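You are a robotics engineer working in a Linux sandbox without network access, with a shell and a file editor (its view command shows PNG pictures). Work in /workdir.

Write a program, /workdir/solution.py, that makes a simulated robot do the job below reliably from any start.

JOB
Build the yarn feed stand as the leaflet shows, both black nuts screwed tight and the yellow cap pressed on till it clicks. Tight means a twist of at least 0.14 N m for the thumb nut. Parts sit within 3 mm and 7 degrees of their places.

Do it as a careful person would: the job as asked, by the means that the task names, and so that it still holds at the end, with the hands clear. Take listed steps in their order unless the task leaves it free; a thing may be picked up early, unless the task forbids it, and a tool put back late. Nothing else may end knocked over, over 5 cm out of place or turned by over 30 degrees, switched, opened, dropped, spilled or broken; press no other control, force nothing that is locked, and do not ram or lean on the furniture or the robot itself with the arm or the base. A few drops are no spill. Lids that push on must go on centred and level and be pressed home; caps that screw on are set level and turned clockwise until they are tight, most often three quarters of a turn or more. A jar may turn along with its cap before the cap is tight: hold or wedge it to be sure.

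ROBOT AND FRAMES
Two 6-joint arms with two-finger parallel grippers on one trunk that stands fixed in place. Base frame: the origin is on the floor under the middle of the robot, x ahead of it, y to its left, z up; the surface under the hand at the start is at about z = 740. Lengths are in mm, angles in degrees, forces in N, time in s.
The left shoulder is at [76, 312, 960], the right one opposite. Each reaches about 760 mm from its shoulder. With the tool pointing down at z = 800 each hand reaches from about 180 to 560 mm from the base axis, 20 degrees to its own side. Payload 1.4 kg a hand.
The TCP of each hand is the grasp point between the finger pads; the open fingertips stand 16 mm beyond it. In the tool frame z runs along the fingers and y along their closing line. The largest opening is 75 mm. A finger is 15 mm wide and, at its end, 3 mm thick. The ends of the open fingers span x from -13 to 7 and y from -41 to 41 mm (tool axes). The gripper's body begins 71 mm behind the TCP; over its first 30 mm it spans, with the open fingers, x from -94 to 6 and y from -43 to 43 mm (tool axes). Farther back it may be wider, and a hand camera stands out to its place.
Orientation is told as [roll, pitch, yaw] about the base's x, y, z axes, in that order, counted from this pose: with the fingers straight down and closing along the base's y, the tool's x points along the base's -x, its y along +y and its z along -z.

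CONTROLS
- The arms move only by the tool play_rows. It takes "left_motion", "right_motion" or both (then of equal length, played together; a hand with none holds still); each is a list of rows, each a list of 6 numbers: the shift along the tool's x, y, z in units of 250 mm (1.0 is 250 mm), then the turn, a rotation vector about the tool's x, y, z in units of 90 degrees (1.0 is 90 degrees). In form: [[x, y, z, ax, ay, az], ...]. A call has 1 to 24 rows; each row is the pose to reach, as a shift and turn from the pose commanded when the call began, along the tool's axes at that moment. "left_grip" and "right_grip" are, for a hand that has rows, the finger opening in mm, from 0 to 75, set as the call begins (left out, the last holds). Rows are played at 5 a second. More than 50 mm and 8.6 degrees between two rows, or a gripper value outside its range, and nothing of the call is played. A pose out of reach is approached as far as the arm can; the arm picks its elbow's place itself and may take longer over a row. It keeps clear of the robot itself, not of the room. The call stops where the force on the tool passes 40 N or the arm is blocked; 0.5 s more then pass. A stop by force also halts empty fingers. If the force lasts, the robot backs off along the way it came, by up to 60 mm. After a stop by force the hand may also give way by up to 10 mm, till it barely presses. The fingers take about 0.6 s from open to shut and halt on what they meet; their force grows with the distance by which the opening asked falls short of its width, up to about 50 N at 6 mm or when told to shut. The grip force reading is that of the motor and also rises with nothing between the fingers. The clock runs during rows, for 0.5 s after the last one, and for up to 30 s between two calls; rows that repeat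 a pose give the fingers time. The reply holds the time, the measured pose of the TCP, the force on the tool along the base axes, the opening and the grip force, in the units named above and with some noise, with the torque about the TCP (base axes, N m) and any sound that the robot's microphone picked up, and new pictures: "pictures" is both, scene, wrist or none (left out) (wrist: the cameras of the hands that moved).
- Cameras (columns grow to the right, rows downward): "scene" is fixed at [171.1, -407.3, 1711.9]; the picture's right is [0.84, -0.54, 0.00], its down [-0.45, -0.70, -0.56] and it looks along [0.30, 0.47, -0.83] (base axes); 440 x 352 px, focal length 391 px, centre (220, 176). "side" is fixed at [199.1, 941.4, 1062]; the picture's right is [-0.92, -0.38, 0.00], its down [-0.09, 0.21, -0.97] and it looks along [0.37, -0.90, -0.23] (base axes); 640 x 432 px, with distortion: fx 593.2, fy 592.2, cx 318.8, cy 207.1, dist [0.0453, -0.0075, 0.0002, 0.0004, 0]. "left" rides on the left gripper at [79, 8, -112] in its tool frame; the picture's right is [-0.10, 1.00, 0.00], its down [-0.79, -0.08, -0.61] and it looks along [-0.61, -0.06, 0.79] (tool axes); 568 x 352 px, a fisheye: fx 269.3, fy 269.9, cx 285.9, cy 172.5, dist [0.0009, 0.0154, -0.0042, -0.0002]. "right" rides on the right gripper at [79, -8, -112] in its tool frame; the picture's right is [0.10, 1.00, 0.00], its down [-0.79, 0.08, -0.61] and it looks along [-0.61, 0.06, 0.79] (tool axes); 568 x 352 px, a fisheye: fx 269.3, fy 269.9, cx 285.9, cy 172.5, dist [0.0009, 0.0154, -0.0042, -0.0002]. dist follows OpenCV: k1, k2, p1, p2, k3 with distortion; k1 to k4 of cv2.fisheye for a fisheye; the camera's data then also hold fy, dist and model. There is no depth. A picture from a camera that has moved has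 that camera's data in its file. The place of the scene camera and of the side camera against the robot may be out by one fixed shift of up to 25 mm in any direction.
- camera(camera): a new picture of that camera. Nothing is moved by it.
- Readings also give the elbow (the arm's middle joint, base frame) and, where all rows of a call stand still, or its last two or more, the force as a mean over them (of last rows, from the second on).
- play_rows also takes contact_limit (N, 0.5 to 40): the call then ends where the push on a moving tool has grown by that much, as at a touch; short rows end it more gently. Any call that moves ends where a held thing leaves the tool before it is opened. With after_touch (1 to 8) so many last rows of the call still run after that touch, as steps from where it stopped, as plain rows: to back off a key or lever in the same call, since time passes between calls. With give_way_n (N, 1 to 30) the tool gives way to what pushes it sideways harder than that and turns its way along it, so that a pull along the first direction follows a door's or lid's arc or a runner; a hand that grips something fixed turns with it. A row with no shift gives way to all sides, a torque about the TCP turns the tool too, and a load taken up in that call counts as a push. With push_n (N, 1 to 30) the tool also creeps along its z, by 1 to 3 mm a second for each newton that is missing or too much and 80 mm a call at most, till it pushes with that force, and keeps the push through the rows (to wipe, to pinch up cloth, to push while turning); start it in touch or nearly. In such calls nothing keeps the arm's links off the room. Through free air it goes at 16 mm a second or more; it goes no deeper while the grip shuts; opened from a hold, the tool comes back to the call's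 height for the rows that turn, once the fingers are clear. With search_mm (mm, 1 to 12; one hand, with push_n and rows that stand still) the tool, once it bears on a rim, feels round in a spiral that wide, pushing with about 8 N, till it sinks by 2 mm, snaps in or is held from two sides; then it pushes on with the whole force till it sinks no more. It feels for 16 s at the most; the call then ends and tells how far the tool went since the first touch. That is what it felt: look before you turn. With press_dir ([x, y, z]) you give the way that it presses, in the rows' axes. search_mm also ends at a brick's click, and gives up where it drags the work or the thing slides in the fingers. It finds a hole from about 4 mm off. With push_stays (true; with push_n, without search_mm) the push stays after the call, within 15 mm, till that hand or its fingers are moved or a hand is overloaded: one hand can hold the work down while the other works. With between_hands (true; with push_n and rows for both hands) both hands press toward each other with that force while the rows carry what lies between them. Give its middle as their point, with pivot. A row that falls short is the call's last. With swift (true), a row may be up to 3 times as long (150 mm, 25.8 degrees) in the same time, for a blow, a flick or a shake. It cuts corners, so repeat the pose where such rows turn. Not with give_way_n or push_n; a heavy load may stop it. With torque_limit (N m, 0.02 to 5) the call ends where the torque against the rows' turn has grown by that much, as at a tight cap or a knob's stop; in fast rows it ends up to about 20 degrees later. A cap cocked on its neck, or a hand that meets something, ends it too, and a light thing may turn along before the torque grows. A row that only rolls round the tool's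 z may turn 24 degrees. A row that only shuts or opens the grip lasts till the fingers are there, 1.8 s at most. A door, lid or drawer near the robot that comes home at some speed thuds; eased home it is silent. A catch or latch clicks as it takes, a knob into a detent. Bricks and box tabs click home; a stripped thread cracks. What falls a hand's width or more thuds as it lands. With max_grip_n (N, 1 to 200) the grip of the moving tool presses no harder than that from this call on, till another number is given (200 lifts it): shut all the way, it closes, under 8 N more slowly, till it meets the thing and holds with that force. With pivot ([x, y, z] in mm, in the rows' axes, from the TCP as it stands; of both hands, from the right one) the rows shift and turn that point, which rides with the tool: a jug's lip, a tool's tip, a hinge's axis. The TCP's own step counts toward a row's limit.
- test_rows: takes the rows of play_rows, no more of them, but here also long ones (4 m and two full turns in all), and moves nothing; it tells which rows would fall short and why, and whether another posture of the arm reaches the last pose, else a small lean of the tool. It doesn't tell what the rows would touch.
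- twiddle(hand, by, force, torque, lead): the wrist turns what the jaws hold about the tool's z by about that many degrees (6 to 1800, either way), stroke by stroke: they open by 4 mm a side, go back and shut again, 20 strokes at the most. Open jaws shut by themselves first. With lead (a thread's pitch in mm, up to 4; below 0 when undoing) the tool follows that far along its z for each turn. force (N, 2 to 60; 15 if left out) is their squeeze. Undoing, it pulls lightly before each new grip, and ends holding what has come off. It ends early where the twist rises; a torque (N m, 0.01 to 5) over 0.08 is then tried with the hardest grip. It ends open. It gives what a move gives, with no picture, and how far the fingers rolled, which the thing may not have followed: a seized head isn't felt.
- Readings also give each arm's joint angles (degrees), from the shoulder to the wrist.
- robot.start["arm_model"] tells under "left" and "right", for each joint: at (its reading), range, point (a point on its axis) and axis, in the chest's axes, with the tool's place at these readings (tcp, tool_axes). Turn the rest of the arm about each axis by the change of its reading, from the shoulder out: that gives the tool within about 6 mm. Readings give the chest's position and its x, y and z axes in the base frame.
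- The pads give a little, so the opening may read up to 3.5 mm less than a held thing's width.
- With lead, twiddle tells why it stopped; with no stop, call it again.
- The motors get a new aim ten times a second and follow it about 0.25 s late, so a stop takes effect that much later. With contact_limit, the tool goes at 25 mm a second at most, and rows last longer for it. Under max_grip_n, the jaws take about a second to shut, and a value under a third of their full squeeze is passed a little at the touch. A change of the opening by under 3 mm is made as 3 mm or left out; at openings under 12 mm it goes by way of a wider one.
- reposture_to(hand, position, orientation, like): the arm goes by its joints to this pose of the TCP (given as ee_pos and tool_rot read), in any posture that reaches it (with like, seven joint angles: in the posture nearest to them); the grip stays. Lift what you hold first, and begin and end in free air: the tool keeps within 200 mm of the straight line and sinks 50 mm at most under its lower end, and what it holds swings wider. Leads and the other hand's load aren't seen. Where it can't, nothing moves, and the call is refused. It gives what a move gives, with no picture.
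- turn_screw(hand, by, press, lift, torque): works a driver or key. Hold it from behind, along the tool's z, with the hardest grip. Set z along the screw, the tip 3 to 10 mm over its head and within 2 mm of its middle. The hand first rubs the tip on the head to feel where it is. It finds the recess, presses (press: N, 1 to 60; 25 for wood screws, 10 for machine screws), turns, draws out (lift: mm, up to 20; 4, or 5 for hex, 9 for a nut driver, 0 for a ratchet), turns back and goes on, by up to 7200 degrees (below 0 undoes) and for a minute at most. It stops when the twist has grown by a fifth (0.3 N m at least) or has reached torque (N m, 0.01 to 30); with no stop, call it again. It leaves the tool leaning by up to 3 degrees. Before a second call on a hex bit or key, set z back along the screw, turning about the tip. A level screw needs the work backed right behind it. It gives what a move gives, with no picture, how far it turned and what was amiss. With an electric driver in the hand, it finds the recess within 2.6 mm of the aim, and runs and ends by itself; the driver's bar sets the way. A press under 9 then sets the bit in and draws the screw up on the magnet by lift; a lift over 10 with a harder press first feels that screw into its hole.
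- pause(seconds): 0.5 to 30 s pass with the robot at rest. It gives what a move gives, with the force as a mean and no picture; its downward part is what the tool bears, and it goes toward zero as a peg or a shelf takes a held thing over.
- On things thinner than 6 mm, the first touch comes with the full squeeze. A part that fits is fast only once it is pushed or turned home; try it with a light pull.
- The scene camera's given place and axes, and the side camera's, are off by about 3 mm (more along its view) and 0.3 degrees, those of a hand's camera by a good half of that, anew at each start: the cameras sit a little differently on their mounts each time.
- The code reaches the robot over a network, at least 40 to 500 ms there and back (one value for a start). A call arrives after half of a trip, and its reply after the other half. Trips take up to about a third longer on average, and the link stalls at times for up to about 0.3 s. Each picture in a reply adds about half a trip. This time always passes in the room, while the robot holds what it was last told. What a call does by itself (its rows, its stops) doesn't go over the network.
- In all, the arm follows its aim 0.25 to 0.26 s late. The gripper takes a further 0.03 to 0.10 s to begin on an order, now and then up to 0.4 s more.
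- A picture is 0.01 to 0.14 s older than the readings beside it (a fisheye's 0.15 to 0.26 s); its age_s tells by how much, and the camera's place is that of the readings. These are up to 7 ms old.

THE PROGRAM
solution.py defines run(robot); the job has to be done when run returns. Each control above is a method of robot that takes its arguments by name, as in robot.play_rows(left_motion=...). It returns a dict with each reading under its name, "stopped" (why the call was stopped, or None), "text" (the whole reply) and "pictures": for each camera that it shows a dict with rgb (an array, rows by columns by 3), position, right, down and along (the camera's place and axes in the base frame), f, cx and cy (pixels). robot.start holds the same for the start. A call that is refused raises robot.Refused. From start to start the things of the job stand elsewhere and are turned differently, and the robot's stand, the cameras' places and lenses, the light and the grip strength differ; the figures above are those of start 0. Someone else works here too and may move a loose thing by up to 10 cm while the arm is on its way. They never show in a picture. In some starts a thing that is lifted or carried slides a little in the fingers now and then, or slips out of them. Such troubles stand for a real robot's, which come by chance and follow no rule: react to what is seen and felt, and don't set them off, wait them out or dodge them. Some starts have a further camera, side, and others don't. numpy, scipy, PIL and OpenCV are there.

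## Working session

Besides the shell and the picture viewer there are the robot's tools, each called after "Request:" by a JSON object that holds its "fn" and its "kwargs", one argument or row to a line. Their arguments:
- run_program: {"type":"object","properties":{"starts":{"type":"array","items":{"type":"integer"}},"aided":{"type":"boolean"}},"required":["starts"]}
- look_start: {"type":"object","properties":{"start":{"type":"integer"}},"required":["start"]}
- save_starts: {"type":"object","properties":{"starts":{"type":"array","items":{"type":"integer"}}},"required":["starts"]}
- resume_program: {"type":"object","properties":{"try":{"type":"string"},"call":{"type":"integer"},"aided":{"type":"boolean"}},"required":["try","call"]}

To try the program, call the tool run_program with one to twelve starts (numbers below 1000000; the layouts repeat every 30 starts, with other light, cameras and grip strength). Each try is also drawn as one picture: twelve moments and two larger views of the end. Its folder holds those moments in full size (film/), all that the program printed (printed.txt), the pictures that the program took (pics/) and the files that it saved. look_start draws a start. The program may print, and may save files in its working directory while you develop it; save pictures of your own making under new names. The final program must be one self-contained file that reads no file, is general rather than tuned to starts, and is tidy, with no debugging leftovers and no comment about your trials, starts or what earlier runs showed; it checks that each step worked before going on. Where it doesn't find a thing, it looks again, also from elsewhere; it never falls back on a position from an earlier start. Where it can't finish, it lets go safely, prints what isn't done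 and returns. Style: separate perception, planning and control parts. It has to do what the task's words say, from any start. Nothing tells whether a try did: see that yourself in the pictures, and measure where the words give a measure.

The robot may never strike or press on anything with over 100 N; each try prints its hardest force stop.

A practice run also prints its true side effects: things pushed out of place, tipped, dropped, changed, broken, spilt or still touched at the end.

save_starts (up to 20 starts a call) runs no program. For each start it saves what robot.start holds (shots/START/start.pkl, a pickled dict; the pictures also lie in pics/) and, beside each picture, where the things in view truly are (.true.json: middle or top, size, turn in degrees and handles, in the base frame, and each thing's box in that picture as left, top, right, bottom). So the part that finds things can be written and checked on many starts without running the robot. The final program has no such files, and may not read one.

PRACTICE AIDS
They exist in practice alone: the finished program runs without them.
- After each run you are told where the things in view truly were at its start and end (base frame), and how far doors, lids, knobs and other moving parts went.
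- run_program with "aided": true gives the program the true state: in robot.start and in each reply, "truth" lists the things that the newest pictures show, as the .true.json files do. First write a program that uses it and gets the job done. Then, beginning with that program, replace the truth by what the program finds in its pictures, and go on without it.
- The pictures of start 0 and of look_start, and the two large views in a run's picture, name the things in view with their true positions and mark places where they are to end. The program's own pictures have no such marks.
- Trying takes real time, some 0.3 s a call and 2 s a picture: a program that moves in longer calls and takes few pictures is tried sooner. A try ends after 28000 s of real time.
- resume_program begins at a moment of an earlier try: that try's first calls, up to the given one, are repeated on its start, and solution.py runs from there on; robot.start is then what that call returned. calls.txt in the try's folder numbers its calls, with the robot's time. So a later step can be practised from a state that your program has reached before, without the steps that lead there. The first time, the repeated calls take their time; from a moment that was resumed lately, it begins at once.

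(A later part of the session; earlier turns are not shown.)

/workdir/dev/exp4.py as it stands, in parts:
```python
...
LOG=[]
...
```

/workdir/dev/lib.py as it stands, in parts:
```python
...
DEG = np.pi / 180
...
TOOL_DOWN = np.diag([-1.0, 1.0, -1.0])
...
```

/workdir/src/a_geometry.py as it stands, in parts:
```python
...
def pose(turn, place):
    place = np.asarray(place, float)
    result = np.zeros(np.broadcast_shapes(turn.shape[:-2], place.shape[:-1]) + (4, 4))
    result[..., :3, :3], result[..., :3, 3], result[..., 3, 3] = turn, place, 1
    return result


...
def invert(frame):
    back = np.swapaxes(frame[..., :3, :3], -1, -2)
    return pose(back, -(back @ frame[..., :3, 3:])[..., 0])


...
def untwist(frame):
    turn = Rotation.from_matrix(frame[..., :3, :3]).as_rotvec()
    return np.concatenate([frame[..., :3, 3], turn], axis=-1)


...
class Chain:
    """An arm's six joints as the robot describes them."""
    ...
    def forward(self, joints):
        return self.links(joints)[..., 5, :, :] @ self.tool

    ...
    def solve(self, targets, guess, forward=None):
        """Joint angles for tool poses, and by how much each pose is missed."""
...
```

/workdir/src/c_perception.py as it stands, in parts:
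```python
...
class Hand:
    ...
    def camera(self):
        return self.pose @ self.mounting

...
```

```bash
        return np.vstack([solid.edges(eye) for solid in self.solids] + self.marks)


def ring_shape(radius, height, bore, colour):
    return Shape([Drum(radius, 0, height, colour)], [circle(0, 0, height, bore)])


def cone_shape(colour):
    return Shape([Drum(26.8, 0, 80.2, colour, top_radius=18.8), Drum(11, 80.2, 89.2, "wood")],
                 [circle(0, 0, 89.2, 4.7)])


# Places on the base; its x runs to the right along the long side, its y to the rear.
POSTS = {"left": (-45.0, -39.7), "right": (45.0, -39.7)}
SPINDLES = {"left": (-90.1, 35.3), "right": (90.1, 35.3)}
SOCKET = (0.0, 35.3)
PLATE_TOP, COLLAR_TOP, POST_TOP, SPINDLE_TOP, SOCKET_TOP = 12.7, 25.3, 67.6, 78.5, 43.3
MAST_SHOULDER, TENON_TOP, PIN_TOP, MAST_IN_BLOCK = 159.1, 172.2, 182.7, 6.0


def base_shape():
    solids = [Box(130, 74.4, 0, PLATE_TOP, "plate"), Box(16, 16, PLATE_TOP, SOCKET_TOP, "plate", SOCKET)]
    for at in POSTS.values():
        solids += [Drum(10.6, PLATE_TOP, COLLAR_TOP, at=at), Drum(3.9, COLLAR_TOP, 54.2, at=at),
                   Drum(3.1, 54.2, POST_TOP, at=at)]
    solids += [Drum(3.9, PLATE_TOP, SPINDLE_TOP - 1, at=at) for at in SPINDLES.values()]
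    marks = [rectangle(*SOCKET, SOCKET_TOP, 9.05, 9.05), rectangle(100.3, -53.4, PLATE_TOP, 24.8, 4.9)]
    return Shape(solids, marks, 2 * np.pi)


SHAPES = {
    "base": base_shape(),
    "strip": Shape([Box(110, 25.7, 0, 7.6, "wood")], period=np.pi),
    "block": Shape([Box(35, 35, 0, 30.7, "wood")], period=np.pi / 2),
    "tension disc": ring_shape(17.05, 8.8, 4.1, "silver"),
    "wax ring": ring_shape(15.0, 11.7, 4.1, "pink"),
    "brass weight": ring_shape(12.9, 9.7, 4.1, "brass"),
    "thumb nut": ring_shape(12.7, 11.5, 2.9, "black"),
    "cone seat": ring_shape(26.8, 9.9, 4.0, "orange"),
    "red cone": cone_shape("red"),
    "blue cone": cone_shape("blue"),
    "mast": Shape([Box(9, 9, 0, MAST_SHOULDER), Box(4.8, 4.8, MAST_SHOULDER, TENON_TOP),
                   Drum(2.7, TENON_TOP, PIN_TOP)], period=np.pi / 2),
    "guide bar": Shape([Box(105, 11.9, 0, 12.3, "slate")],
                       [rectangle(0, 0, 12.3, 5.35, 5.35)]
                       + [circle(x, 0, 12.3, r) for x in (-89.8, 89.8) for r in (6.5, 2.4)], np.pi),
    "cap": Shape([Drum(10.9, 0, 12.3, "yellow"), Drum(10.9, 12.3, 16.6, "yellow", top_radius=7)]),
}
KIT = {"base": 1, "strip": 2, "block": 1, "red cone": 1, "blue cone": 1, "cone seat": 2, "guide bar": 1,
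       "cap": 1, "wax ring": 2, "tension disc": 2, "thumb nut": 2, "brass weight": 2}

# The gripper in tool axes. A finger's sections are (z, far x, near x, thickness).
FINGER_SECTIONS = np.array([(16, -3, 7, 3), (9, -7, 9.5, 3.5), (-19, -28, 10, 7), (-54, -52, 10, 23),
                            (-71, -64, 9, 25)], float)
FINGERS = [Solid([(x, side * y, z) for z, far, near, thick in sections
                  for x in (far - 1, near + 1) for y in (-0.8, thick + 1)])
           for side in (-1, 1) for sections in (FINGER_SECTIONS[:3], FINGER_SECTIONS[2:])]
PALM = Box(52, 46, -200, -63, at=(-43, 0))
LIMB = Box(38, 38, -30, 270)
EOF
cat > c_perception.py <<'EOF'


# ======================================================================================
# Perception
# ======================================================================================

def read_tool(reply, side):
    turn = Rotation.from_euler("xyz", reply[side + "_tool_rot"], degrees=True).as_matrix()
    return pose(turn @ TOOL_DOWN, reply[side + "_ee_pos"])


class View:
    """One fisheye picture of a hand camera, with the maps that shapes are matched against."""

    TABLE_COLOUR = np.array([0.72, 1.0, 0.84], np.float32)

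    def __init__(self, picture, hand):
        self.hand = hand
        self.focal = np.array([picture["f"], picture["fy"]])
        self.centre = np.array([picture["cx"], picture["cy"]])
        self.distortion = np.r_[np.asarray(picture["dist"])[::-1], 1.0]
        raw = picture["rgb"].astype(np.float32) + 1
        smooth = cv2.GaussianBlur(raw, (0, 0), 0.8)
        red, blue = smooth[..., 0] / smooth[..., 1], smooth[..., 2] / smooth[..., 1]
        table = (red > 0.55) & (red < 0.85) & (blue > 0.68) & (blue < 0.98) & (blue > red) & (smooth[..., 1] > 45)
        if table.mean() > 0.05:
            hand.table_colour = np.median(smooth[table], axis=0)
        gain = self.TABLE_COLOUR / hand.table_colour
        self.rgb, self.hsv = raw * gain, cv2.cvtColor(smooth * gain, cv2.COLOR_RGB2HSV)
        self.last = np.array(raw.shape[1::-1]) - 1
        self.maps = {}

    def project(self, points):
        off_axis = np.hypot(points[..., 0], points[..., 1]) + 1e-9
        angle = np.minimum(np.arctan2(off_axis, points[..., 2]), 1.5)
        bent = angle * np.polyval(self.distortion, angle ** 2)
        return points[..., :2] * (bent / off_axis)[..., None] * self.focal + self.centre

    def rays(self, pixels):
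        flat = (pixels - self.centre) / self.focal
        angle = bent = np.linalg.norm(flat, axis=-1, keepdims=True) + 1e-9
        for _ in range(5):
            angle = bent / np.polyval(self.distortion, angle ** 2)
        return np.concatenate([flat / bent * np.sin(angle), np.cos(angle)], -1)

    def shows(self, pixels):
        in_frame = ((pixels > 3) & (pixels < self.last - 3)).all(-1)
        return in_frame & (np.linalg.norm((pixels - self.centre) / self.focal, axis=-1) < 1.06)

    def index(self, pixels):
        whole = np.clip(pixels + 0.5, 0, self.last).astype(int)
        return whole[..., 1], whole[..., 0]

    def colour(self, name):
        """How well each pixel has the named colour, 0 to 1."""
        if name not in self.maps:
            hue, saturation, value = cv2.split(self.hsv)
            channels = ((hue + 60) % 360 - 60, saturation, value)
            fits = [np.clip(np.minimum(channel - low, high - channel) / soft + 0.5, 0, 1)
                    for channel, (low, high), soft in zip(channels, COLOURS[name], (5, 0.08, 0.2))]
            self.maps[name] = fits[0] * fits[1] * fits[2]
        return self.maps[name]

    def edge_maps(self, blur):
        """Strength of edges across each of eight directions, 0 to 1."""
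        if blur not in self.maps:
            red, green, blue = cv2.split(cv2.GaussianBlur(np.log(self.rgb + 0.12), (0, 0), blur))
            features = np.dstack([red - green, blue - green, 0.45 * green]) * blur
            dx, dy = cv2.Sobel(features, cv2.CV_32F, 1, 0), cv2.Sobel(features, cv2.CV_32F, 0, 1)
            xx, xy, yy = (dx * dx).sum(2), (dx * dy).sum(2), (dy * dy).sum(2)
            angles = np.arange(8, dtype=np.float32)[:, None, None] * np.float32(np.pi / 8)
            power = xx * np.cos(angles) ** 2 + xy * np.sin(2 * angles) + yy * np.sin(angles) ** 2
            self.maps[blur] = np.sqrt(np.clip(power, 0, 1))
        return self.maps[blur]

    def find_edges(self, pixels, normals, reach):
        """Offset along each normal to the likeliest edge near the pixel, and that edge's contrast."""
        steps = np.arange(-np.ceil(2 * reach) - 1, np.ceil(2 * reach) + 1.1, 0.5)
        along, profile = normals[:, ::-1] * [1, -1], 0
        for side in (-1, 0, 1):
            grid = ((pixels + side * along)[:, None] + steps[:, None] * normals[:, None]).astype(np.float32)
            profile = profile + cv2.remap(self.rgb, grid[..., 0], grid[..., 1], cv2.INTER_CUBIC) / 3
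        slope = np.linalg.norm(profile[:, 2:] - profile[:, :-2], axis=2)
        before, here, after, steps = slope[:, :-2], slope[:, 1:-1], slope[:, 2:], steps[2:-2]
        merit = ((here >= before) & (here > after)) * np.sqrt(here) * np.exp(-0.5 * (steps / reach) ** 2)
        best = (np.arange(len(pixels)), merit.argmax(1))
        curve = np.minimum(before[best] - 2 * here[best] + after[best], -1e-9)
        offset = steps[best[1]] + np.clip(0.25 * (before[best] - after[best]) / curve, -0.5, 0.5)
        return offset, np.where(merit[best] > 0, here[best], 0)


class Belief:
    """A Kalman filter over all that is estimated; its users each own a block of the state."""

    def __init__(self):
        self.mean, self.cov = np.zeros(0), np.zeros((0, 0))

    def add(self, cov, mean=0.0):
        block = slice(len(self.mean), len(self.mean) + len(cov))
        self.mean, self.cov = np.pad(self.mean, (0, len(cov))), np.pad(self.cov, (0, len(cov)))
        self.mean[block], self.cov[block, block] = mean, cov
        return block

    def fade(self, block, keep, cov):
        """Keeps a share of what is known of the block and adds new uncertainty."""
        self.mean[block] *= keep
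        self.cov[block] *= keep
        self.cov[:, block] *= keep
        self.cov[block, block] += cov

    def redefine(self, block, slope):
        """Restarts the block at zero as a linear function of the state so far."""
        rows = slope @ self.cov
        self.cov[block], self.cov[:, block] = rows, rows.T
        self.cov[block, block], self.mean[block] = rows @ slope.T, 0

    def fuse(self, predict, information):
        """`predict` gives a measurement's slope in the state and what it leaves unexplained."""
        prior = self.mean.copy()
        for _ in range(3):
            slope, rest = predict()
            cross = self.cov @ slope.T
            gain = cross @ np.linalg.solve(np.eye(len(rest)) + information @ slope @ cross, information)
            self.mean = prior + gain @ (rest + slope @ (self.mean - prior))
        self.cov -= gain @ cross.T
        self.cov = (self.cov + self.cov.T) / 2


class Hand:
    """Where a hand and its camera truly are, from the readings and the arm's learnt errors."""

    WOBBLE = spread(0.7, 0.16 * DEG)

    def __init__(self, belief, start, side):
        self.belief, self.side, self.chain = belief, side, Chain(start, side)
        seats = np.zeros((36, 36))
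        for i, axis in enumerate(self.chain.axes):
            seat = spread(2.5 if i == 0 else 0.7, 0.08 * DEG)
            seat[3:, 3:] += np.outer(axis, axis) * (1.8 * DEG) ** 2
            seats[6 * i:6 * i + 6, 6 * i:6 * i + 6] = seat
        self.seats = belief.add(seats)
        self.sag = belief.add(np.diag(np.radians([0, 1, 1, 3, 4, 1]) ** 2), np.radians([0, 0, 0, 5, 3, 0]))
        self.play = belief.add(np.diag([0.15, 0.05, 0.05, 0.05, 0.1, 0.1]) ** 2, [0.55, 0.06, 0.04, 0.02, 0.19, 0.1])
        self.wobble = belief.add(self.WOBBLE)
        self.mount = belief.add(spread(1.8, 0.25 * DEG))
        picture = start["pictures"][side]
        camera = pose(np.c_[picture["right"], picture["down"], picture["along"]], picture["position"])
        self.camera_in_tool = twist(untwist(invert(read_tool(start, side)) @ camera))
        self.table_colour = View.TABLE_COLOUR * 110
        self.joints, self.slack, self.opening = self.chain.rest, np.zeros(6), start[side + "_gripper_width"]

    def moved(self, joints, aim, opening):
        """Takes in new readings; what the error model leaves over changes as the arm moves."""
        slack = np.clip(joints - aim, -0.45 * DEG, 0.45 * DEG)
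        way = np.linalg.norm(joints - self.joints) + np.linalg.norm(slack - self.slack)
        keep = np.exp(-way / (25 * DEG)) * (1 - 0.12 * min(1, way / DEG))
        self.belief.fade(self.wobble, keep, (1 - keep ** 2) * self.WOBBLE)
        self.joints, self.slack, self.opening = joints, slack, opening

    def strained(self):
        """A load has come or gone, which bends the arm by an unknown amount."""
        self.belief.fade(self.wobble, 1, 6 * self.WOBBLE)

    def levers(self, joints):
        """The lever (m) of the gripper's weight about each joint."""
        return -self.chain.jacobian(joints, (-40, 0, -110))[..., 2, :] / 1000

    def links(self, joints, slack):
        mean = self.belief.mean
        bent = joints + mean[self.sag] * self.levers(joints) + mean[self.play] * slack
        return self.chain.links(bent, mean[self.seats].reshape(6, 6))

    def tool_at(self, joints, slack=0.0):
        return self.links(joints, slack)[..., 5, :, :] @ self.chain.tool @ twist(self.belief.mean[self.wobble])

    @property
    def pose(self):
        return self.tool_at(self.joints, self.slack)

    @property
    def mounting(self):
        return self.camera_in_tool @ twist(self.belief.mean[self.mount])

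    @property
    def camera(self):
        return self.pose @ self.mounting

    def slope(self):
        """The hand's small motion, as a twist in the base frame, for each number of the state."""
        result = np.zeros((6, len(self.belief.mean)))
        links = self.links(self.joints, self.slack)
        points, axes = self.chain.skeleton(links)
        turns = [np.eye(3)] + list(links[:5, :3, :3])
        result[:, self.seats] = np.hstack([adjoint(pose(turn, point)) for turn, point in zip(turns, points)])
        screws = np.c_[np.cross(points, axes), axes].T
        result[:, self.sag], result[:, self.play] = screws * self.levers(self.joints), screws * self.slack
        result[:, self.wobble] = adjoint(self.pose)
        return result

    def camera_slope(self):
        result = self.slope()
        result[:, self.mount] = adjoint(self.camera)
        return result

    def solids(self):
        """The gripper and the forearm as (frame, solid)."""
        tool = self.pose
        points, axes = self.chain.skeleton(self.links(self.joints, self.slack))
        along = (points[3] - points[2]) / np.linalg.norm(points[3] - points[2])
        forearm = pose(np.c_[np.cross(axes[2], along), axes[2], along], points[2])
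        jaws = [tool @ shift(y=side * self.opening / 2) for side in (-1, -1, 1, 1)]
        return list(zip(jaws, FINGERS)) + [(tool, PALM), (forearm, LIMB)]


class Thing:
    """A part or fixture, placed relative to what carries it: a thing, a hand or (None) the table."""

    def __init__(self, belief, kind):
        self.belief, self.kind, self.shape = belief, kind, SHAPES[kind]
        self.block = belief.add(np.zeros((6, 6)))
        self.parent, self.local = None, np.eye(4)
        self.known, self.fitted = False, False

    @property
    def seat(self):
        return self.local if self.parent is None else self.parent.pose @ self.local

    @property
    def pose(self):
        return self.seat @ twist(self.belief.mean[self.block])

    def slope(self):
        result = np.zeros((6, len(self.belief.mean))) if self.parent is None else self.parent.slope()
        result[:, self.block] += adjoint(pose(self.seat[:3, :3], self.pose[:3, 3]))
        return result

    def put(self, parent, local, cov):
        """Starts the estimate anew at a pose in the parent's frame."""
        self.parent, self.local, self.known = parent, local, True
        self.belief.fade(self.block, 0, cov)

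    def pass_to(self, parent):
        """From now on the thing moves with another parent."""
        frame = self.pose
        self.belief.redefine(self.block, adjoint(invert(frame)) @ (self.slope() - parent.slope()))
        self.parent, self.local = parent, invert(parent.pose) @ frame

    def loosen(self, cov):
        self.belief.fade(self.block, 1, cov)


class Match:
    """The fit of one shape to one view; `frame` is the shape's pose in the camera's frame."""

    def __init__(self, view, shape, frame, cov, others):
        self.view, self.shape, self.frame, self.others = view, shape, frame, others
        self.prior, self.cov = frame, cov
        self.information, self.edge_share, self.colour_share, self.contrast = np.zeros((6, 6)), 0.0, 0.0, 0.0
        self.render()

    def first_hits(self, points):
        """For the rays to points of the shape: their lengths, where they end, and on which solid."""
        points = apply(self.frame, points)
        lengths = np.linalg.norm(points, axis=1)
        rays = points / lengths[:, None]
        own = [(invert(self.frame), solid) for solid in self.shape.solids]
        depths = np.array([solid.hit(back[:3, 3], rays @ back[:3, :3].T) for back, solid in own + self.others])
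        depths = np.vstack([np.full(len(rays), 1e6), depths])
        return lengths, depths.min(0), depths.argmin(0) - 1

    def render(self):
        """Picks the samples of edges and of colour that the view should show."""
        shape, view = self.shape, self.view
        edges = shape.edges(invert(self.frame)[:3, 3])
        points = np.vstack([edges[:, :3], shape.inside, shape.around])
        role = np.repeat([0, 1, 2], [len(edges), len(shape.inside), len(shape.around)])
        lengths, depths, hits = self.first_hits(points)
        shown = view.shows(view.project(apply(self.frame, points)))
        alike = np.array([solid.colour == shape.colour for solid in shape.solids]
                         + [solid.colour == shape.colour for _, solid in self.others] + [False])[hits]
        own = (hits >= 0) & (hits < len(shape.solids))
        self.edges = edges[(shown & (depths > lengths - 0.4))[role == 0]]
        self.inside = points[shown & (role == 1) & own & alike]
        self.around = points[shown & (role == 2) & ~own & ~alike & (depths > lengths)]
        self.exposure = (shown & own)[role == 1].mean()
        self.length = self.outline()[2].sum()

    def outline(self):
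        """The edge samples' pixels, normals and lengths in the picture."""
        pixels = self.view.project(apply(self.frame, self.edges[:, :3]))
        along = (self.view.project(apply(self.frame, self.edges[:, :3] + 0.01 * self.edges[:, 3:])) - pixels) * 100
        lengths = np.linalg.norm(along, axis=1) + 1e-9
        return pixels, along[:, ::-1] * [1, -1] / lengths[:, None], np.minimum(lengths, 4)

    def flow(self, points):
        """The points' pixels, and how these move with each number of a twist of the shape."""
        nudges = np.vstack([np.zeros(6), np.eye(6) * 1e-4])
        pixels = self.view.project(apply(self.frame @ twist(nudges), points))
        return pixels[0], (pixels[1:] - pixels[0]) * 1e4

    def blur(self, cov):
        """By how many pixels the edges are uncertain."""
        flow = self.flow(self.edges[:, :3])[1]
        return np.sqrt(np.einsum("ink,ij,jnk->n", flow, cov, flow).mean())

    def visible(self):
        return self.length > 25 and len(self.edges) >= 12

    def search(self):
        """Narrows down the pose by drawing from its uncertainty and keeping the best draws."""
        cov = self.cov
        for _ in range(7):
            if not self.visible() or (blur := self.blur(cov)) < 1.0:
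                return
            values, vectors = np.linalg.eigh(cov)
            draws = RANDOM.normal(size=(1500 if blur > 4 else 500, 6)) * np.sqrt(np.abs(values)) @ vectors.T * 1.3
            draws[0] = 0
            best = draws[np.argsort(-self.merit(draws, 3.0 if blur > 6 else 1.5 if blur > 2 else 1.0))[:12]]
            self.frame = self.frame @ twist(best[:2].mean(0))
            cov = 0.7 * np.cov(best.T) + 0.1 * cov
            self.render()

    def merit(self, draws, blur):
        def pixels(points):
            centre, flow = self.flow(points)
            return self.view.index(centre + np.tensordot(draws, flow, 1))

        some = slice(None, None, len(self.edges) // 250 + 1)
        _, normals, lengths = (part[some] for part in self.outline())
        direction = np.round(np.arctan2(normals[:, 1], normals[:, 0]) * 8 / np.pi).astype(int) % 8
        merit = self.view.edge_maps(blur)[(direction, *pixels(self.edges[some, :3]))] @ lengths / lengths.sum()
        for points, weight in ((self.inside, 0.4), (self.around, -0.3)):
            if self.shape.colour and len(points) > 8:
                merit += weight * self.view.colour(self.shape.colour)[pixels(points[:70])].mean(1)
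        return merit

    def refine(self):
        """Fits the edges to a fraction of a pixel and rates the result."""
        for reach in (2.0, 1.5, 1.0, 1.0):
            if not self.visible():
                return
            pixels, normals, lengths = self.outline()
            offsets, contrast = self.view.find_edges(pixels, normals, reach)
            slope = np.einsum("ink,nk->ni", self.flow(self.edges[:, :3])[1], normals)
            clear = np.clip((contrast - 0.025) / 0.1, 0, 1)
            weights = lengths / 4 * clear / (1 + (offsets / (0.45 * reach)) ** 2) / 0.4 ** 2
            information, pull = slope.T @ (slope * weights[:, None]), slope.T @ (weights * offsets)
            to_prior = untwist(invert(self.frame) @ self.prior)
            step = np.linalg.solve(np.eye(6) + self.cov @ information, self.cov @ pull + to_prior)
            self.measured = self.frame @ twist(step), np.linalg.solve(
                information + np.diag(np.repeat([1e-3, 1.0], 3)), pull - information @ step)
            self.frame = self.frame @ twist(step)
        self.information = np.linalg.solve(np.eye(6) + information @ self.model_error(), information)
        self.edge_share = lengths @ ((np.abs(offsets - slope @ step) < 0.8) & (contrast > 0.045)) / lengths.sum()
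        self.colour_share, around = (self.coloured(points) for points in (self.inside, self.around))
        self.contrast = self.colour_share - around

    def coloured(self, points):
        if not self.shape.colour or len(points) < 4:
            return 0.5
        return self.view.colour(self.shape.colour)[self.view.index(self.view.project(apply(self.frame, points)))].mean()

    def model_error(self):
        """What slightly wrong sizes and edges make of the pose, however many samples there are."""
        middle = self.edges[:, :3].mean(0)
        sight = middle - invert(self.frame)[:3, 3]
        slip = 0.07 + 0.1 * np.linalg.norm(sight) / self.view.focal[0]
        share = 1.3 * slip / np.sqrt(((self.edges[:, :3] - middle) ** 2).sum(1).mean())
        cov = spread(slip, share)
        cov[:3, :3] += np.outer(sight, sight) * share ** 2
        carry = adjoint(shift(*middle))
        return carry @ cov @ carry.T

    def confirmed(self):
        return self.visible() and self.edge_share > 0.45 and self.colour_share > 0.3

    def convincing(self):
        return self.visible() and self.exposure > 0.55 and self.edge_share > 0.6 and self.contrast > 0.4


class World:
    """All things and both hands, kept up to date from the hand cameras' pictures."""

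    def __init__(self, start):
        self.belief = Belief()
        self.hands = {side: Hand(self.belief, start, side) for side in ("left", "right")}
        self.things = [Thing(self.belief, kind) for kind, count in KIT.items() for _ in range(count)]
        self.things.append(Thing(self.belief, "mast"))

    def all(self, kind):
        return [thing for thing in self.things if thing.kind == kind]

    def one(self, kind):
        return self.all(kind)[0]

    def solids(self, without=()):
        """The known things' solids as (frame, solid)."""
        frames = [(thing.pose, thing) for thing in self.things if thing.known and thing not in without]
        return [(frame, solid) for frame, thing in frames for solid in thing.shape.solids]

    def relation(self, thing, hand):
        """The thing's pose in the hand's camera, and that pose's slope in the state."""
        frame = thing.pose
        return invert(hand.camera) @ frame, adjoint(invert(frame)) @ (thing.slope() - hand.camera_slope())

    def match(self, thing, view):
        frame, slope = self.relation(thing, view.hand)
        solids = self.solids([thing]) + [pair for hand in self.hands.values() for pair in hand.solids()]
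        camera = view.hand.camera
        others = [(invert(place) @ camera, solid) for place, solid in solids]
        sight = apply(frame, thing.shape.centre)
        sight_line = sight / np.linalg.norm(sight)
        others = [(back, solid) for back, solid in others
                  if np.linalg.norm(np.cross(solid.centre - back[:3, 3], back[:3, :3] @ sight_line))
                  < solid.radius + 1.3 * thing.shape.size + 30]
        match = Match(view, thing.shape, frame, slope @ self.belief.cov @ slope.T, others)
        match.search()
        match.refine()
        return match

    def accept(self, thing, match):
        fitted, rest = match.measured

        def predict():
            frame, slope = self.relation(thing, match.view.hand)
            return slope, untwist(invert(frame) @ fitted) + rest

        self.belief.fuse(predict, match.information)

    def track(self, view):
        """Updates the known things. Gives True for those seen, False for those that should have been."""
        result = {}
        for thing in self.things:
            if thing.known and self.in_sight(thing, view):
                match = self.match(thing, view)
                if match.confirmed():
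                    self.accept(thing, match)
                    result[thing] = True
                elif match.visible() and match.exposure > 0.5:
                    result[thing] = False
        return result

    @staticmethod
    def in_sight(thing, view):
        points = apply(invert(view.hand.camera) @ thing.pose, thing.shape.inside)
        return view.shows(view.project(points)).mean() > 0.1 and np.linalg.norm(points, axis=1).min() < 650

    def support(self, places):
        """Height of the surface at these places: the table, a strip or the base plate."""
        heights = np.full(len(places), TABLE_Z)
        for thing in self.all("strip") + self.all("base"):
            if thing.known:
                slab = thing.shape.solids[0]
                over = (np.abs(apply(invert(thing.pose), places)[:, :2]) < slab.corners.max(0)[:2]).all(1)
                heights[over] = TABLE_Z + slab.corners[:, 2].max()
        return heights

    def candidates(self, shape, view, loose):
        """Upright poses at which the view has the shape's colour inside its outline and not round it."""
        colour, camera = view.colour(shape.colour), view.hand.camera
        pixels = np.argwhere(colour > 0.6)[:, ::-1]
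        rays = view.rays(pixels) @ camera[:3, :3].T
        rays = rays[(rays[:, 2] < -0.3) & view.shows(pixels)]
        if len(rays) < 15:
            return []
        rays = rays[RANDOM.integers(len(rays), size=5000)]
        yaws = RANDOM.uniform(0, shape.period, len(rays))
        points = (rotation(np.outer(yaws, UP)) @ RANDOM.choice(shape.inside, len(rays))[..., None])[..., 0]
        heights = TABLE_Z
        for _ in range(2):
            places = camera[:3, 3] + rays * ((heights + points[:, 2] - camera[2, 3]) / rays[:, 2])[:, None] - points
            heights = self.support(places) if loose else heights
        frames = upright(places, yaws)[(places[:, 0] > 150) & (places[:, 0] < 880) & (np.abs(places[:, 1]) < 600)]
        inside, around = (colour[view.index(view.project(apply(invert(camera) @ frames, points[:50])))].mean(1)
                          for points in (shape.inside, shape.around))
        merit, found = inside - around, []
        while len(found) < 6 and len(merit) and merit.max() > 0.2:
            found.append(frames[merit.argmax()])
            near = np.linalg.norm(frames[:, :3, 3] - found[-1][:3, 3], axis=1) < max(12, 0.3 * shape.size)
            merit[near & (frames[:, :3, 0] @ found[-1][:3, 0] > (0.9 if shape.period > np.pi else -2))] = 0
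        return found

    def free(self, thing, frame):
        """Whether the thing would stand clear of all known things there."""
        points = apply(frame, thing.shape.inside)
        return all((solid.distance(apply(invert(place), points)) < 0).mean() < 0.1
                   for place, solid in self.solids([thing]))

    def discover(self, thing, view):
        """Looks all over the view for a thing whose place is not known."""
        shape, rated = thing.shape, []
        loose = thing.kind not in ("base", "strip", "block")
        sway = 2 + shape.size / 14
        cov = spread((sway, sway, 0.2), (0, 0, 6 * DEG * bool(shape.period)))
        for frame in self.candidates(shape, view, loose):
            thing.put(None, frame, cov)
            match = self.match(thing, view)
            if match.convincing() and self.free(thing, view.hand.camera @ match.frame):
                rated.append((match.edge_share + match.contrast / 2, frame, match))
        thing.known = False
        if rated:
            _, frame, match = max(rated, key=lambda entry: entry[0])
            thing.put(None, frame, 4 * cov)
            self.accept(thing, match)
            if thing.kind == "block" and not self.one("mast").known:
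                self.one("mast").put(thing, shift(z=MAST_IN_BLOCK), spread((0.3, 0.3, 0.2), (0.5 * DEG, 0.5 * DEG, DEG)))
        return thing.known

    def survey(self, view):
        """Tracks what is known and looks for the rest, the base first, as it steadies the camera's pose."""
        seen = self.track(view)
        for kind in KIT:
            for thing in self.all(kind):
                if not thing.known and (kind == "base" or self.one("base").known):
                    if not self.discover(thing, view):
                        break
                    seen[thing] = True
        return seen
EOF
cd /workdir; cat > dev/build.py <<'EOF'
"""build.py [dev file ...] : concatenates src/*.py (+ dev extras) into solution.py; lib.py is the plain library"""
import glob,sys
src=''.join(open(f).read() for f in sorted(glob.glob('/workdir/src/*.py')))
open('/workdir/dev/lib.py','w').write(src)
if len(sys.argv)>1 and sys.argv[1]=='lib': sys.exit()
open('/workdir/solution.py','w').write(src+''.join('\n\n'+open('/workdir/dev/'+f).read() for f in sys.argv[1:]))
EOF
python3 dev/build.py lib; python3 -c "
import sys; sys.path.insert(0,'dev')
import time; t=time.time()
from lib import *
print(time.time()-t)
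for k,s in SHAPES.items(): print(k,len(s.inside),len(s.around),len(s.edges(np.array([0,-300,300.]))),[len(x.planes) for x in s.solids])
"
```

```text
0.4869844913482666
base 120 120 1088 [6, 6, 18, 18, 18, 18, 18, 18, 18, 18]
strip 120 120 292 [6]
block 120 120 272 [6]
tension disc 120 120 114 [18]
wax ring 120 120 110 [18]
brass weight 120 120 94 [18]
thumb nut 120 120 96 [18]
cone seat 120 120 114 [18]
red cone 120 120 246 [18, 18]
blue cone 120 120 246 [18, 18]
mast 120 120 332 [6, 6, 18]
guide bar 120 120 330 [6]
cap 120 120 129 [18, 18]
```

```bash
cd /workdir; cat > dev/exp5.py <<'EOF'
import pickle
def run(robot):
    S=robot.start; LOG=[]
    K={h:Chain(S,h) for h in('left','right')}
    aim={h:K[h].rest for h in K}
    def go(h,q,**k):
        qs=np.linspace(aim[h],q,21)[1:]; n=20
        for n in range(2,21):
            qs=np.linspace(aim[h],q,n+1); T=K[h].forward(qs); d=untwist(invert(T[:-1])@T[1:])
            if np.linalg.norm(d[:,:3],axis=1).max()<40 and np.linalg.norm(d[:,3:],axis=1).max()<7*DEG: break
        rows=(untwist(invert(T[0])@T[1:])/np.repeat([250,np.pi/2],3)).tolist(); rows+=[rows[-1]]*3
        r=robot.play_rows(**{h+'_motion':rows},**k); aim[h]=q; return r
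    def tool(az,t,p): return pose(Rotation.from_euler('xyz',[0,-t,az],degrees=True).as_matrix()@TOOL_DOWN,p)
    for h,s in(('left',1),('right',-1)):
        for az,t,p in((-20,8,[410,30+90*s,950]),(0,8,[370,30+270*s,950]),(-10,25,[520,30+200*s,950]),(10,0,[300,30+200*s,960])):
            q,e=K[h].solve(tool(az*s,t,p),aim[h]); r=go(h,q,**{h+'_grip':0})
            r=robot.camera(camera=h); LOG.append((h,aim[h],r))
        go(h,K[h].rest)
    print(r.keys()); print(r['text'])
    pickle.dump((S,LOG),open('log.pkl','wb'))
EOF
python3 dev/build.py exp5.py
```

```text
(no output)
```

Request:
{"fn": "run_program", "kwargs": {
  "starts": [1,2,3,4,8,10]
}}

```text
start 1: the program ran to its end; ended at 26 s after 18 calls; force stops 0; side effects: none; picture: runs/007_start1/film.png
truly, at the start (base frame, mm): feed stand base middle [491.0, 25.0, 779.0], turned -92.0 degrees; tension disc middle [358.0, 319.0, 752.0], turned -79.0 degrees; wax ring middle [379.0, 211.0, 754.0], turned -79.0 degrees; brass weight middle [348.0, 373.0, 753.0], turned -79.0 degrees; cone seat middle [493.0, 231.0, 745.0], turned -91.0 degrees; yarn cone middle [620.0, -274.0, 785.0], turned -99.0 degrees; tension disc middle [408.0, -264.0, 752.0], turned -62.0 degrees; wax ring middle [357.0, -167.0, 754.0], turned -62.0 degrees; brass weight middle [434.0, -313.0, 753.0], turned -62.0 degrees; cone seat middle [613.0, -163.0, 745.0], turned -92.0 degrees; yarn cone middle [637.0, 242.0, 785.0], turned -100.0 degrees; square mast middle [712.0, -121.0, 837.0], turned -114.0 degrees; guide bar middle [574.0, 415.0, 747.0], turned -118.0 degrees; thumb nut middle [368.0, 265.0, 754.0], turned -79.0 degrees; thumb nut middle [383.0, -216.0, 754.0], turned -62.0 degrees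; mast cap middle [530.0, -228.0, 748.0], turned -91.0 degrees
truly, at the end (base frame, mm): feed stand base middle [491.0, 25.0, 779.0], turned -92.0 degrees; tension disc middle [358.0, 319.0, 752.0], turned -79.0 degrees; wax ring middle [379.0, 211.0, 754.0], turned -79.0 degrees; brass weight middle [348.0, 373.0, 753.0], turned -79.0 degrees; cone seat middle [493.0, 231.0, 745.0], turned -91.0 degrees; yarn cone middle [620.0, -274.0, 785.0], turned -99.0 degrees; tension disc middle [408.0, -264.0, 752.0], turned -62.0 degrees; wax ring middle [357.0, -167.0, 754.0], turned -62.0 degrees; brass weight middle [434.0, -313.0, 753.0], turned -62.0 degrees; cone seat middle [613.0, -163.0, 745.0], turned -92.0 degrees; yarn cone middle [637.0, 242.0, 785.0], turned -100.0 degrees; square mast middle [712.0, -121.0, 837.0], turned -114.0 degrees; guide bar middle [574.0, 415.0, 747.0], turned -118.0 degrees; thumb nut middle [368.0, 265.0, 754.0], turned -79.0 degrees; thumb nut middle [383.0, -216.0, 754.0], turned -62.0 degrees; mast cap middle [530.0, -228.0, 748.0], turned -91.0 degrees
dict_keys(['stopped', 'text', 'taken', 'pictures'])
taken

start 2: the program ran to its end; ended at 25 s after 18 calls; force stops 0; side effects: none; picture: runs/007_start2/film.png
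truly, at the start (base frame, mm): feed stand base middle [505.0, 30.0, 779.0], turned -90.0 degrees; tension disc middle [461.0, 350.0, 752.0], turned -78.0 degrees; wax ring middle [485.0, 242.0, 754.0], turned -78.0 degrees; brass weight middle [450.0, 403.0, 753.0], turned -78.0 degrees; cone seat middle [639.0, 147.0, 745.0], turned -75.0 degrees; yarn cone middle [746.0, -201.0, 785.0], turned -116.0 degrees; tension disc middle [369.0, -198.0, 752.0], turned -95.0 degrees; wax ring middle [378.0, -89.0, 754.0], turned -95.0 degrees; brass weight middle [365.0, -253.0, 753.0], turned -95.0 degrees; cone seat middle [492.0, -188.0, 745.0], turned -80.0 degrees; yarn cone middle [643.0, 270.0, 785.0], turned -89.0 degrees; square mast middle [643.0, -187.0, 837.0], turned -101.0 degrees; guide bar middle [558.0, 423.0, 747.0], turned -94.0 degrees; thumb nut middle [473.0, 296.0, 754.0], turned -78.0 degrees; thumb nut middle [374.0, -144.0, 754.0], turned -95.0 degrees; mast cap middle [596.0, -298.0, 748.0], turned -60.0 degrees
truly, at the end (base frame, mm): feed stand base middle [505.0, 30.0, 779.0], turned -90.0 degrees; tension disc middle [461.0, 350.0, 752.0], turned -78.0 degrees; wax ring middle [485.0, 242.0, 754.0], turned -78.0 degrees; brass weight middle [450.0, 403.0, 753.0], turned -78.0 degrees; cone seat middle [639.0, 147.0, 745.0], turned -75.0 degrees; yarn cone middle [746.0, -201.0, 785.0], turned -116.0 degrees; tension disc middle [369.0, -198.0, 752.0], turned -95.0 degrees; wax ring middle [378.0, -89.0, 754.0], turned -95.0 degrees; brass weight middle [365.0, -253.0, 753.0], turned -95.0 degrees; cone seat middle [492.0, -188.0, 745.0], turned -80.0 degrees; yarn cone middle [643.0, 270.0, 785.0], turned -89.0 degrees; square mast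 middle [643.0, -187.0, 837.0], turned -101.0 degrees; guide bar middle [558.0, 423.0, 747.0], turned -94.0 degrees; thumb nut middle [473.0, 296.0, 754.0], turned -78.0 degrees; thumb nut middle [374.0, -144.0, 754.0], turned -95.0 degrees; mast cap middle [596.0, -298.0, 748.0], turned -60.0 degrees
dict_keys(['stopped', 'text', 'taken', 'pictures'])
taken

start 3: the program ran to its end; ended at 25 s after 18 calls; force stops 0; side effects: none; picture: runs/007_start3/film.png
truly, at the start (base frame, mm): feed stand base middle [515.0, 32.0, 779.0], turned -93.0 degrees; tension disc middle [352.0, 301.0, 752.0], turned -114.0 degrees; wax ring middle [308.0, 200.0, 754.0], turned -114.0 degrees; brass weight middle [374.0, 352.0, 753.0], turned -114.0 degrees; cone seat middle [488.0, 266.0, 745.0], turned -65.0 degrees; yarn cone middle [556.0, -343.0, 785.0], turned -125.0 degrees; tension disc middle [371.0, -209.0, 752.0], turned -90.0 degrees; wax ring middle [372.0, -99.0, 754.0], turned -90.0 degrees; brass weight middle [371.0, -264.0, 753.0], turned -90.0 degrees; cone seat middle [512.0, -198.0, 745.0], turned -74.0 degrees; yarn cone middle [645.0, 280.0, 785.0], turned -72.0 degrees; square mast middle [694.0, -180.0, 837.0], turned -104.0 degrees; guide bar middle [513.0, 423.0, 747.0], turned -101.0 degrees; thumb nut middle [330.0, 251.0, 754.0], turned -114.0 degrees; thumb nut middle [372.0, -154.0, 754.0], turned -90.0 degrees; mast cap middle [573.0, -274.0, 748.0], turned -76.0 degrees
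truly, at the end (base frame, mm): feed stand base middle [515.0, 32.0, 779.0], turned -93.0 degrees; tension disc middle [352.0, 301.0, 752.0], turned -114.0 degrees; wax ring middle [308.0, 200.0, 754.0], turned -114.0 degrees; brass weight middle [374.0, 352.0, 753.0], turned -114.0 degrees; cone seat middle [488.0, 266.0, 745.0], turned -65.0 degrees; yarn cone middle [556.0, -343.0, 785.0], turned -125.0 degrees; tension disc middle [371.0, -209.0, 752.0], turned -90.0 degrees; wax ring middle [372.0, -99.0, 754.0], turned -90.0 degrees; brass weight middle [371.0, -264.0, 753.0], turned -90.0 degrees; cone seat middle [512.0, -198.0, 745.0], turned -74.0 degrees; yarn cone middle [645.0, 280.0, 785.0], turned -72.0 degrees; square mast middle [694.0, -180.0, 837.0], turned -104.0 degrees; guide bar middle [513.0, 423.0, 747.0], turned -101.0 degrees; thumb nut middle [330.0, 251.0, 754.0], turned -114.0 degrees; thumb nut middle [372.0, -154.0, 754.0], turned -90.0 degrees; mast cap middle [573.0, -274.0, 748.0], turned -76.0 degrees
dict_keys(['stopped', 'text', 'taken', 'pictures'])
taken

start 4: the program ran to its end; ended at 25 s after 18 calls; force stops 0; side effects: none; picture: runs/007_start4/film.png
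truly, at the start (base frame, mm): feed stand base middle [499.0, 24.0, 779.0], turned -88.0 degrees; tension disc middle [372.0, 319.0, 752.0], turned -62.0 degrees; wax ring middle [423.0, 222.0, 754.0], turned -62.0 degrees; brass weight middle [346.0, 368.0, 753.0], turned -62.0 degrees; cone seat middle [515.0, 226.0, 745.0], turned -75.0 degrees; yarn cone middle [669.0, -241.0, 785.0], turned -95.0 degrees; tension disc middle [380.0, -273.0, 752.0], turned -88.0 degrees; wax ring middle [375.0, -163.0, 754.0], turned -88.0 degrees; brass weight middle [382.0, -328.0, 753.0], turned -88.0 degrees; cone seat middle [507.0, -185.0, 745.0], turned -89.0 degrees; yarn cone middle [643.0, 162.0, 785.0], turned -123.0 degrees; square mast middle [688.0, -140.0, 837.0], turned -61.0 degrees; guide bar middle [545.0, 419.0, 747.0], turned -103.0 degrees; thumb nut middle [397.0, 270.0, 754.0], turned -62.0 degrees; thumb nut middle [377.0, -218.0, 754.0], turned -88.0 degrees; mast cap middle [474.0, -297.0, 748.0], turned -128.0 degrees
truly, at the end (base frame, mm): feed stand base middle [499.0, 24.0, 779.0], turned -88.0 degrees; tension disc middle [372.0, 319.0, 752.0], turned -62.0 degrees; wax ring middle [423.0, 222.0, 754.0], turned -62.0 degrees; brass weight middle [346.0, 368.0, 753.0], turned -62.0 degrees; cone seat middle [515.0, 226.0, 745.0], turned -75.0 degrees; yarn cone middle [669.0, -241.0, 785.0], turned -95.0 degrees; tension disc middle [380.0, -273.0, 752.0], turned -88.0 degrees; wax ring middle [375.0, -163.0, 754.0], turned -88.0 degrees; brass weight middle [382.0, -328.0, 753.0], turned -88.0 degrees; cone seat middle [507.0, -185.0, 745.0], turned -89.0 degrees; yarn cone middle [643.0, 162.0, 785.0], turned -123.0 degrees; square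 mast middle [688.0, -140.0, 837.0], turned -61.0 degrees; guide bar middle [545.0, 419.0, 747.0], turned -103.0 degrees; thumb nut middle [397.0, 270.0, 754.0], turned -62.0 degrees; thumb nut middle [377.0, -218.0, 754.0], turned -88.0 degrees; mast cap middle [474.0, -297.0, 748.0], turned -128.0 degrees
dict_keys(['stopped', 'text', 'taken', 'pictures'])
taken

start 8: the program ran to its end; ended at 28 s after 18 calls; force stops 0; side effects: none; picture: runs/007_start8/film.png
truly, at the start (base frame, mm): feed stand base middle [496.0, 31.0, 779.0], turned -91.0 degrees; tension disc middle [420.0, 312.0, 752.0], turned -121.0 degrees; wax ring middle [364.0, 218.0, 754.0], turned -121.0 degrees; brass weight middle [449.0, 360.0, 753.0], turned -121.0 degrees; cone seat middle [555.0, 212.0, 745.0], turned -110.0 degrees; yarn cone middle [702.0, -240.0, 785.0], turned -119.0 degrees; tension disc middle [360.0, -222.0, 752.0], turned -87.0 degrees; wax ring middle [355.0, -113.0, 754.0], turned -87.0 degrees; brass weight middle [363.0, -277.0, 753.0], turned -87.0 degrees; cone seat middle [450.0, -194.0, 745.0], turned -110.0 degrees; yarn cone middle [633.0, 204.0, 785.0], turned -91.0 degrees; square mast middle [734.0, -106.0, 837.0], turned -125.0 degrees; guide bar middle [607.0, 385.0, 747.0], turned -101.0 degrees; thumb nut middle [392.0, 265.0, 754.0], turned -121.0 degrees; thumb nut middle [357.0, -168.0, 754.0], turned -87.0 degrees; mast cap middle [491.0, -297.0, 748.0], turned -53.0 degrees
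truly, at the end (base frame, mm): feed stand base middle [496.0, 31.0, 779.0], turned -91.0 degrees; tension disc middle [420.0, 312.0, 752.0], turned -121.0 degrees; wax ring middle [364.0, 218.0, 754.0], turned -121.0 degrees; brass weight middle [449.0, 360.0, 753.0], turned -121.0 degrees; cone seat middle [555.0, 212.0, 745.0], turned -110.0 degrees; yarn cone middle [702.0, -240.0, 785.0], turned -119.0 degrees; tension disc middle [360.0, -222.0, 752.0], turned -87.0 degrees; wax ring middle [355.0, -113.0, 754.0], turned -87.0 degrees; brass weight middle [363.0, -277.0, 753.0], turned -87.0 degrees; cone seat middle [450.0, -194.0, 745.0], turned -110.0 degrees; yarn cone middle [633.0, 204.0, 785.0], turned -91.0 degrees; square mast middle [734.0, -106.0, 837.0], turned -125.0 degrees; guide bar middle [607.0, 385.0, 747.0], turned -101.0 degrees; thumb nut middle [392.0, 265.0, 754.0], turned -121.0 degrees; thumb nut middle [357.0, -168.0, 754.0], turned -87.0 degrees; mast cap middle [491.0, -297.0, 748.0], turned -53.0 degrees
dict_keys(['stopped', 'text', 'taken', 'pictures'])
taken

start 10: the program ran to its end; ended at 25 s after 18 calls; force stops 0; side effects: none; picture: runs/007_start10/film.png
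truly, at the start (base frame, mm): feed stand base middle [517.0, 32.0, 779.0], turned -94.0 degrees; tension disc middle [409.0, 342.0, 752.0], turned -56.0 degrees; wax ring middle [470.0, 251.0, 754.0], turned -56.0 degrees; brass weight middle [379.0, 388.0, 753.0], turned -56.0 degrees; cone seat middle [584.0, 211.0, 745.0], turned -96.0 degrees; yarn cone middle [627.0, -288.0, 785.0], turned -84.0 degrees; tension disc middle [448.0, -265.0, 752.0], turned -85.0 degrees; wax ring middle [438.0, -155.0, 754.0], turned -85.0 degrees; brass weight middle [453.0, -319.0, 753.0], turned -85.0 degrees; cone seat middle [650.0, -132.0, 745.0], turned -75.0 degrees; yarn cone middle [670.0, 259.0, 785.0], turned -88.0 degrees; square mast middle [751.0, -63.0, 837.0], turned -71.0 degrees; guide bar middle [603.0, 406.0, 747.0], turned -71.0 degrees; thumb nut middle [439.0, 296.0, 754.0], turned -56.0 degrees; thumb nut middle [443.0, -210.0, 754.0], turned -85.0 degrees; mast cap middle [546.0, -235.0, 748.0], turned -119.0 degrees
truly, at the end (base frame, mm): feed stand base middle [517.0, 32.0, 779.0], turned -94.0 degrees; tension disc middle [409.0, 342.0, 752.0], turned -56.0 degrees; wax ring middle [470.0, 251.0, 754.0], turned -56.0 degrees; brass weight middle [379.0, 388.0, 753.0], turned -56.0 degrees; cone seat middle [584.0, 211.0, 745.0], turned -96.0 degrees; yarn cone middle [627.0, -288.0, 785.0], turned -84.0 degrees; tension disc middle [448.0, -265.0, 752.0], turned -85.0 degrees; wax ring middle [438.0, -155.0, 754.0], turned -85.0 degrees; brass weight middle [453.0, -319.0, 753.0], turned -85.0 degrees; cone seat middle [650.0, -132.0, 745.0], turned -75.0 degrees; yarn cone middle [670.0, 259.0, 785.0], turned -88.0 degrees; square mast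 middle [751.0, -63.0, 837.0], turned -71.0 degrees; guide bar middle [603.0, 406.0, 747.0], turned -71.0 degrees; thumb nut middle [439.0, 296.0, 754.0], turned -56.0 degrees; thumb nut middle [443.0, -210.0, 754.0], turned -85.0 degrees; mast cap middle [546.0, -235.0, 748.0], turned -119.0 degrees
dict_keys(['stopped', 'text', 'taken', 'pictures'])
taken
```

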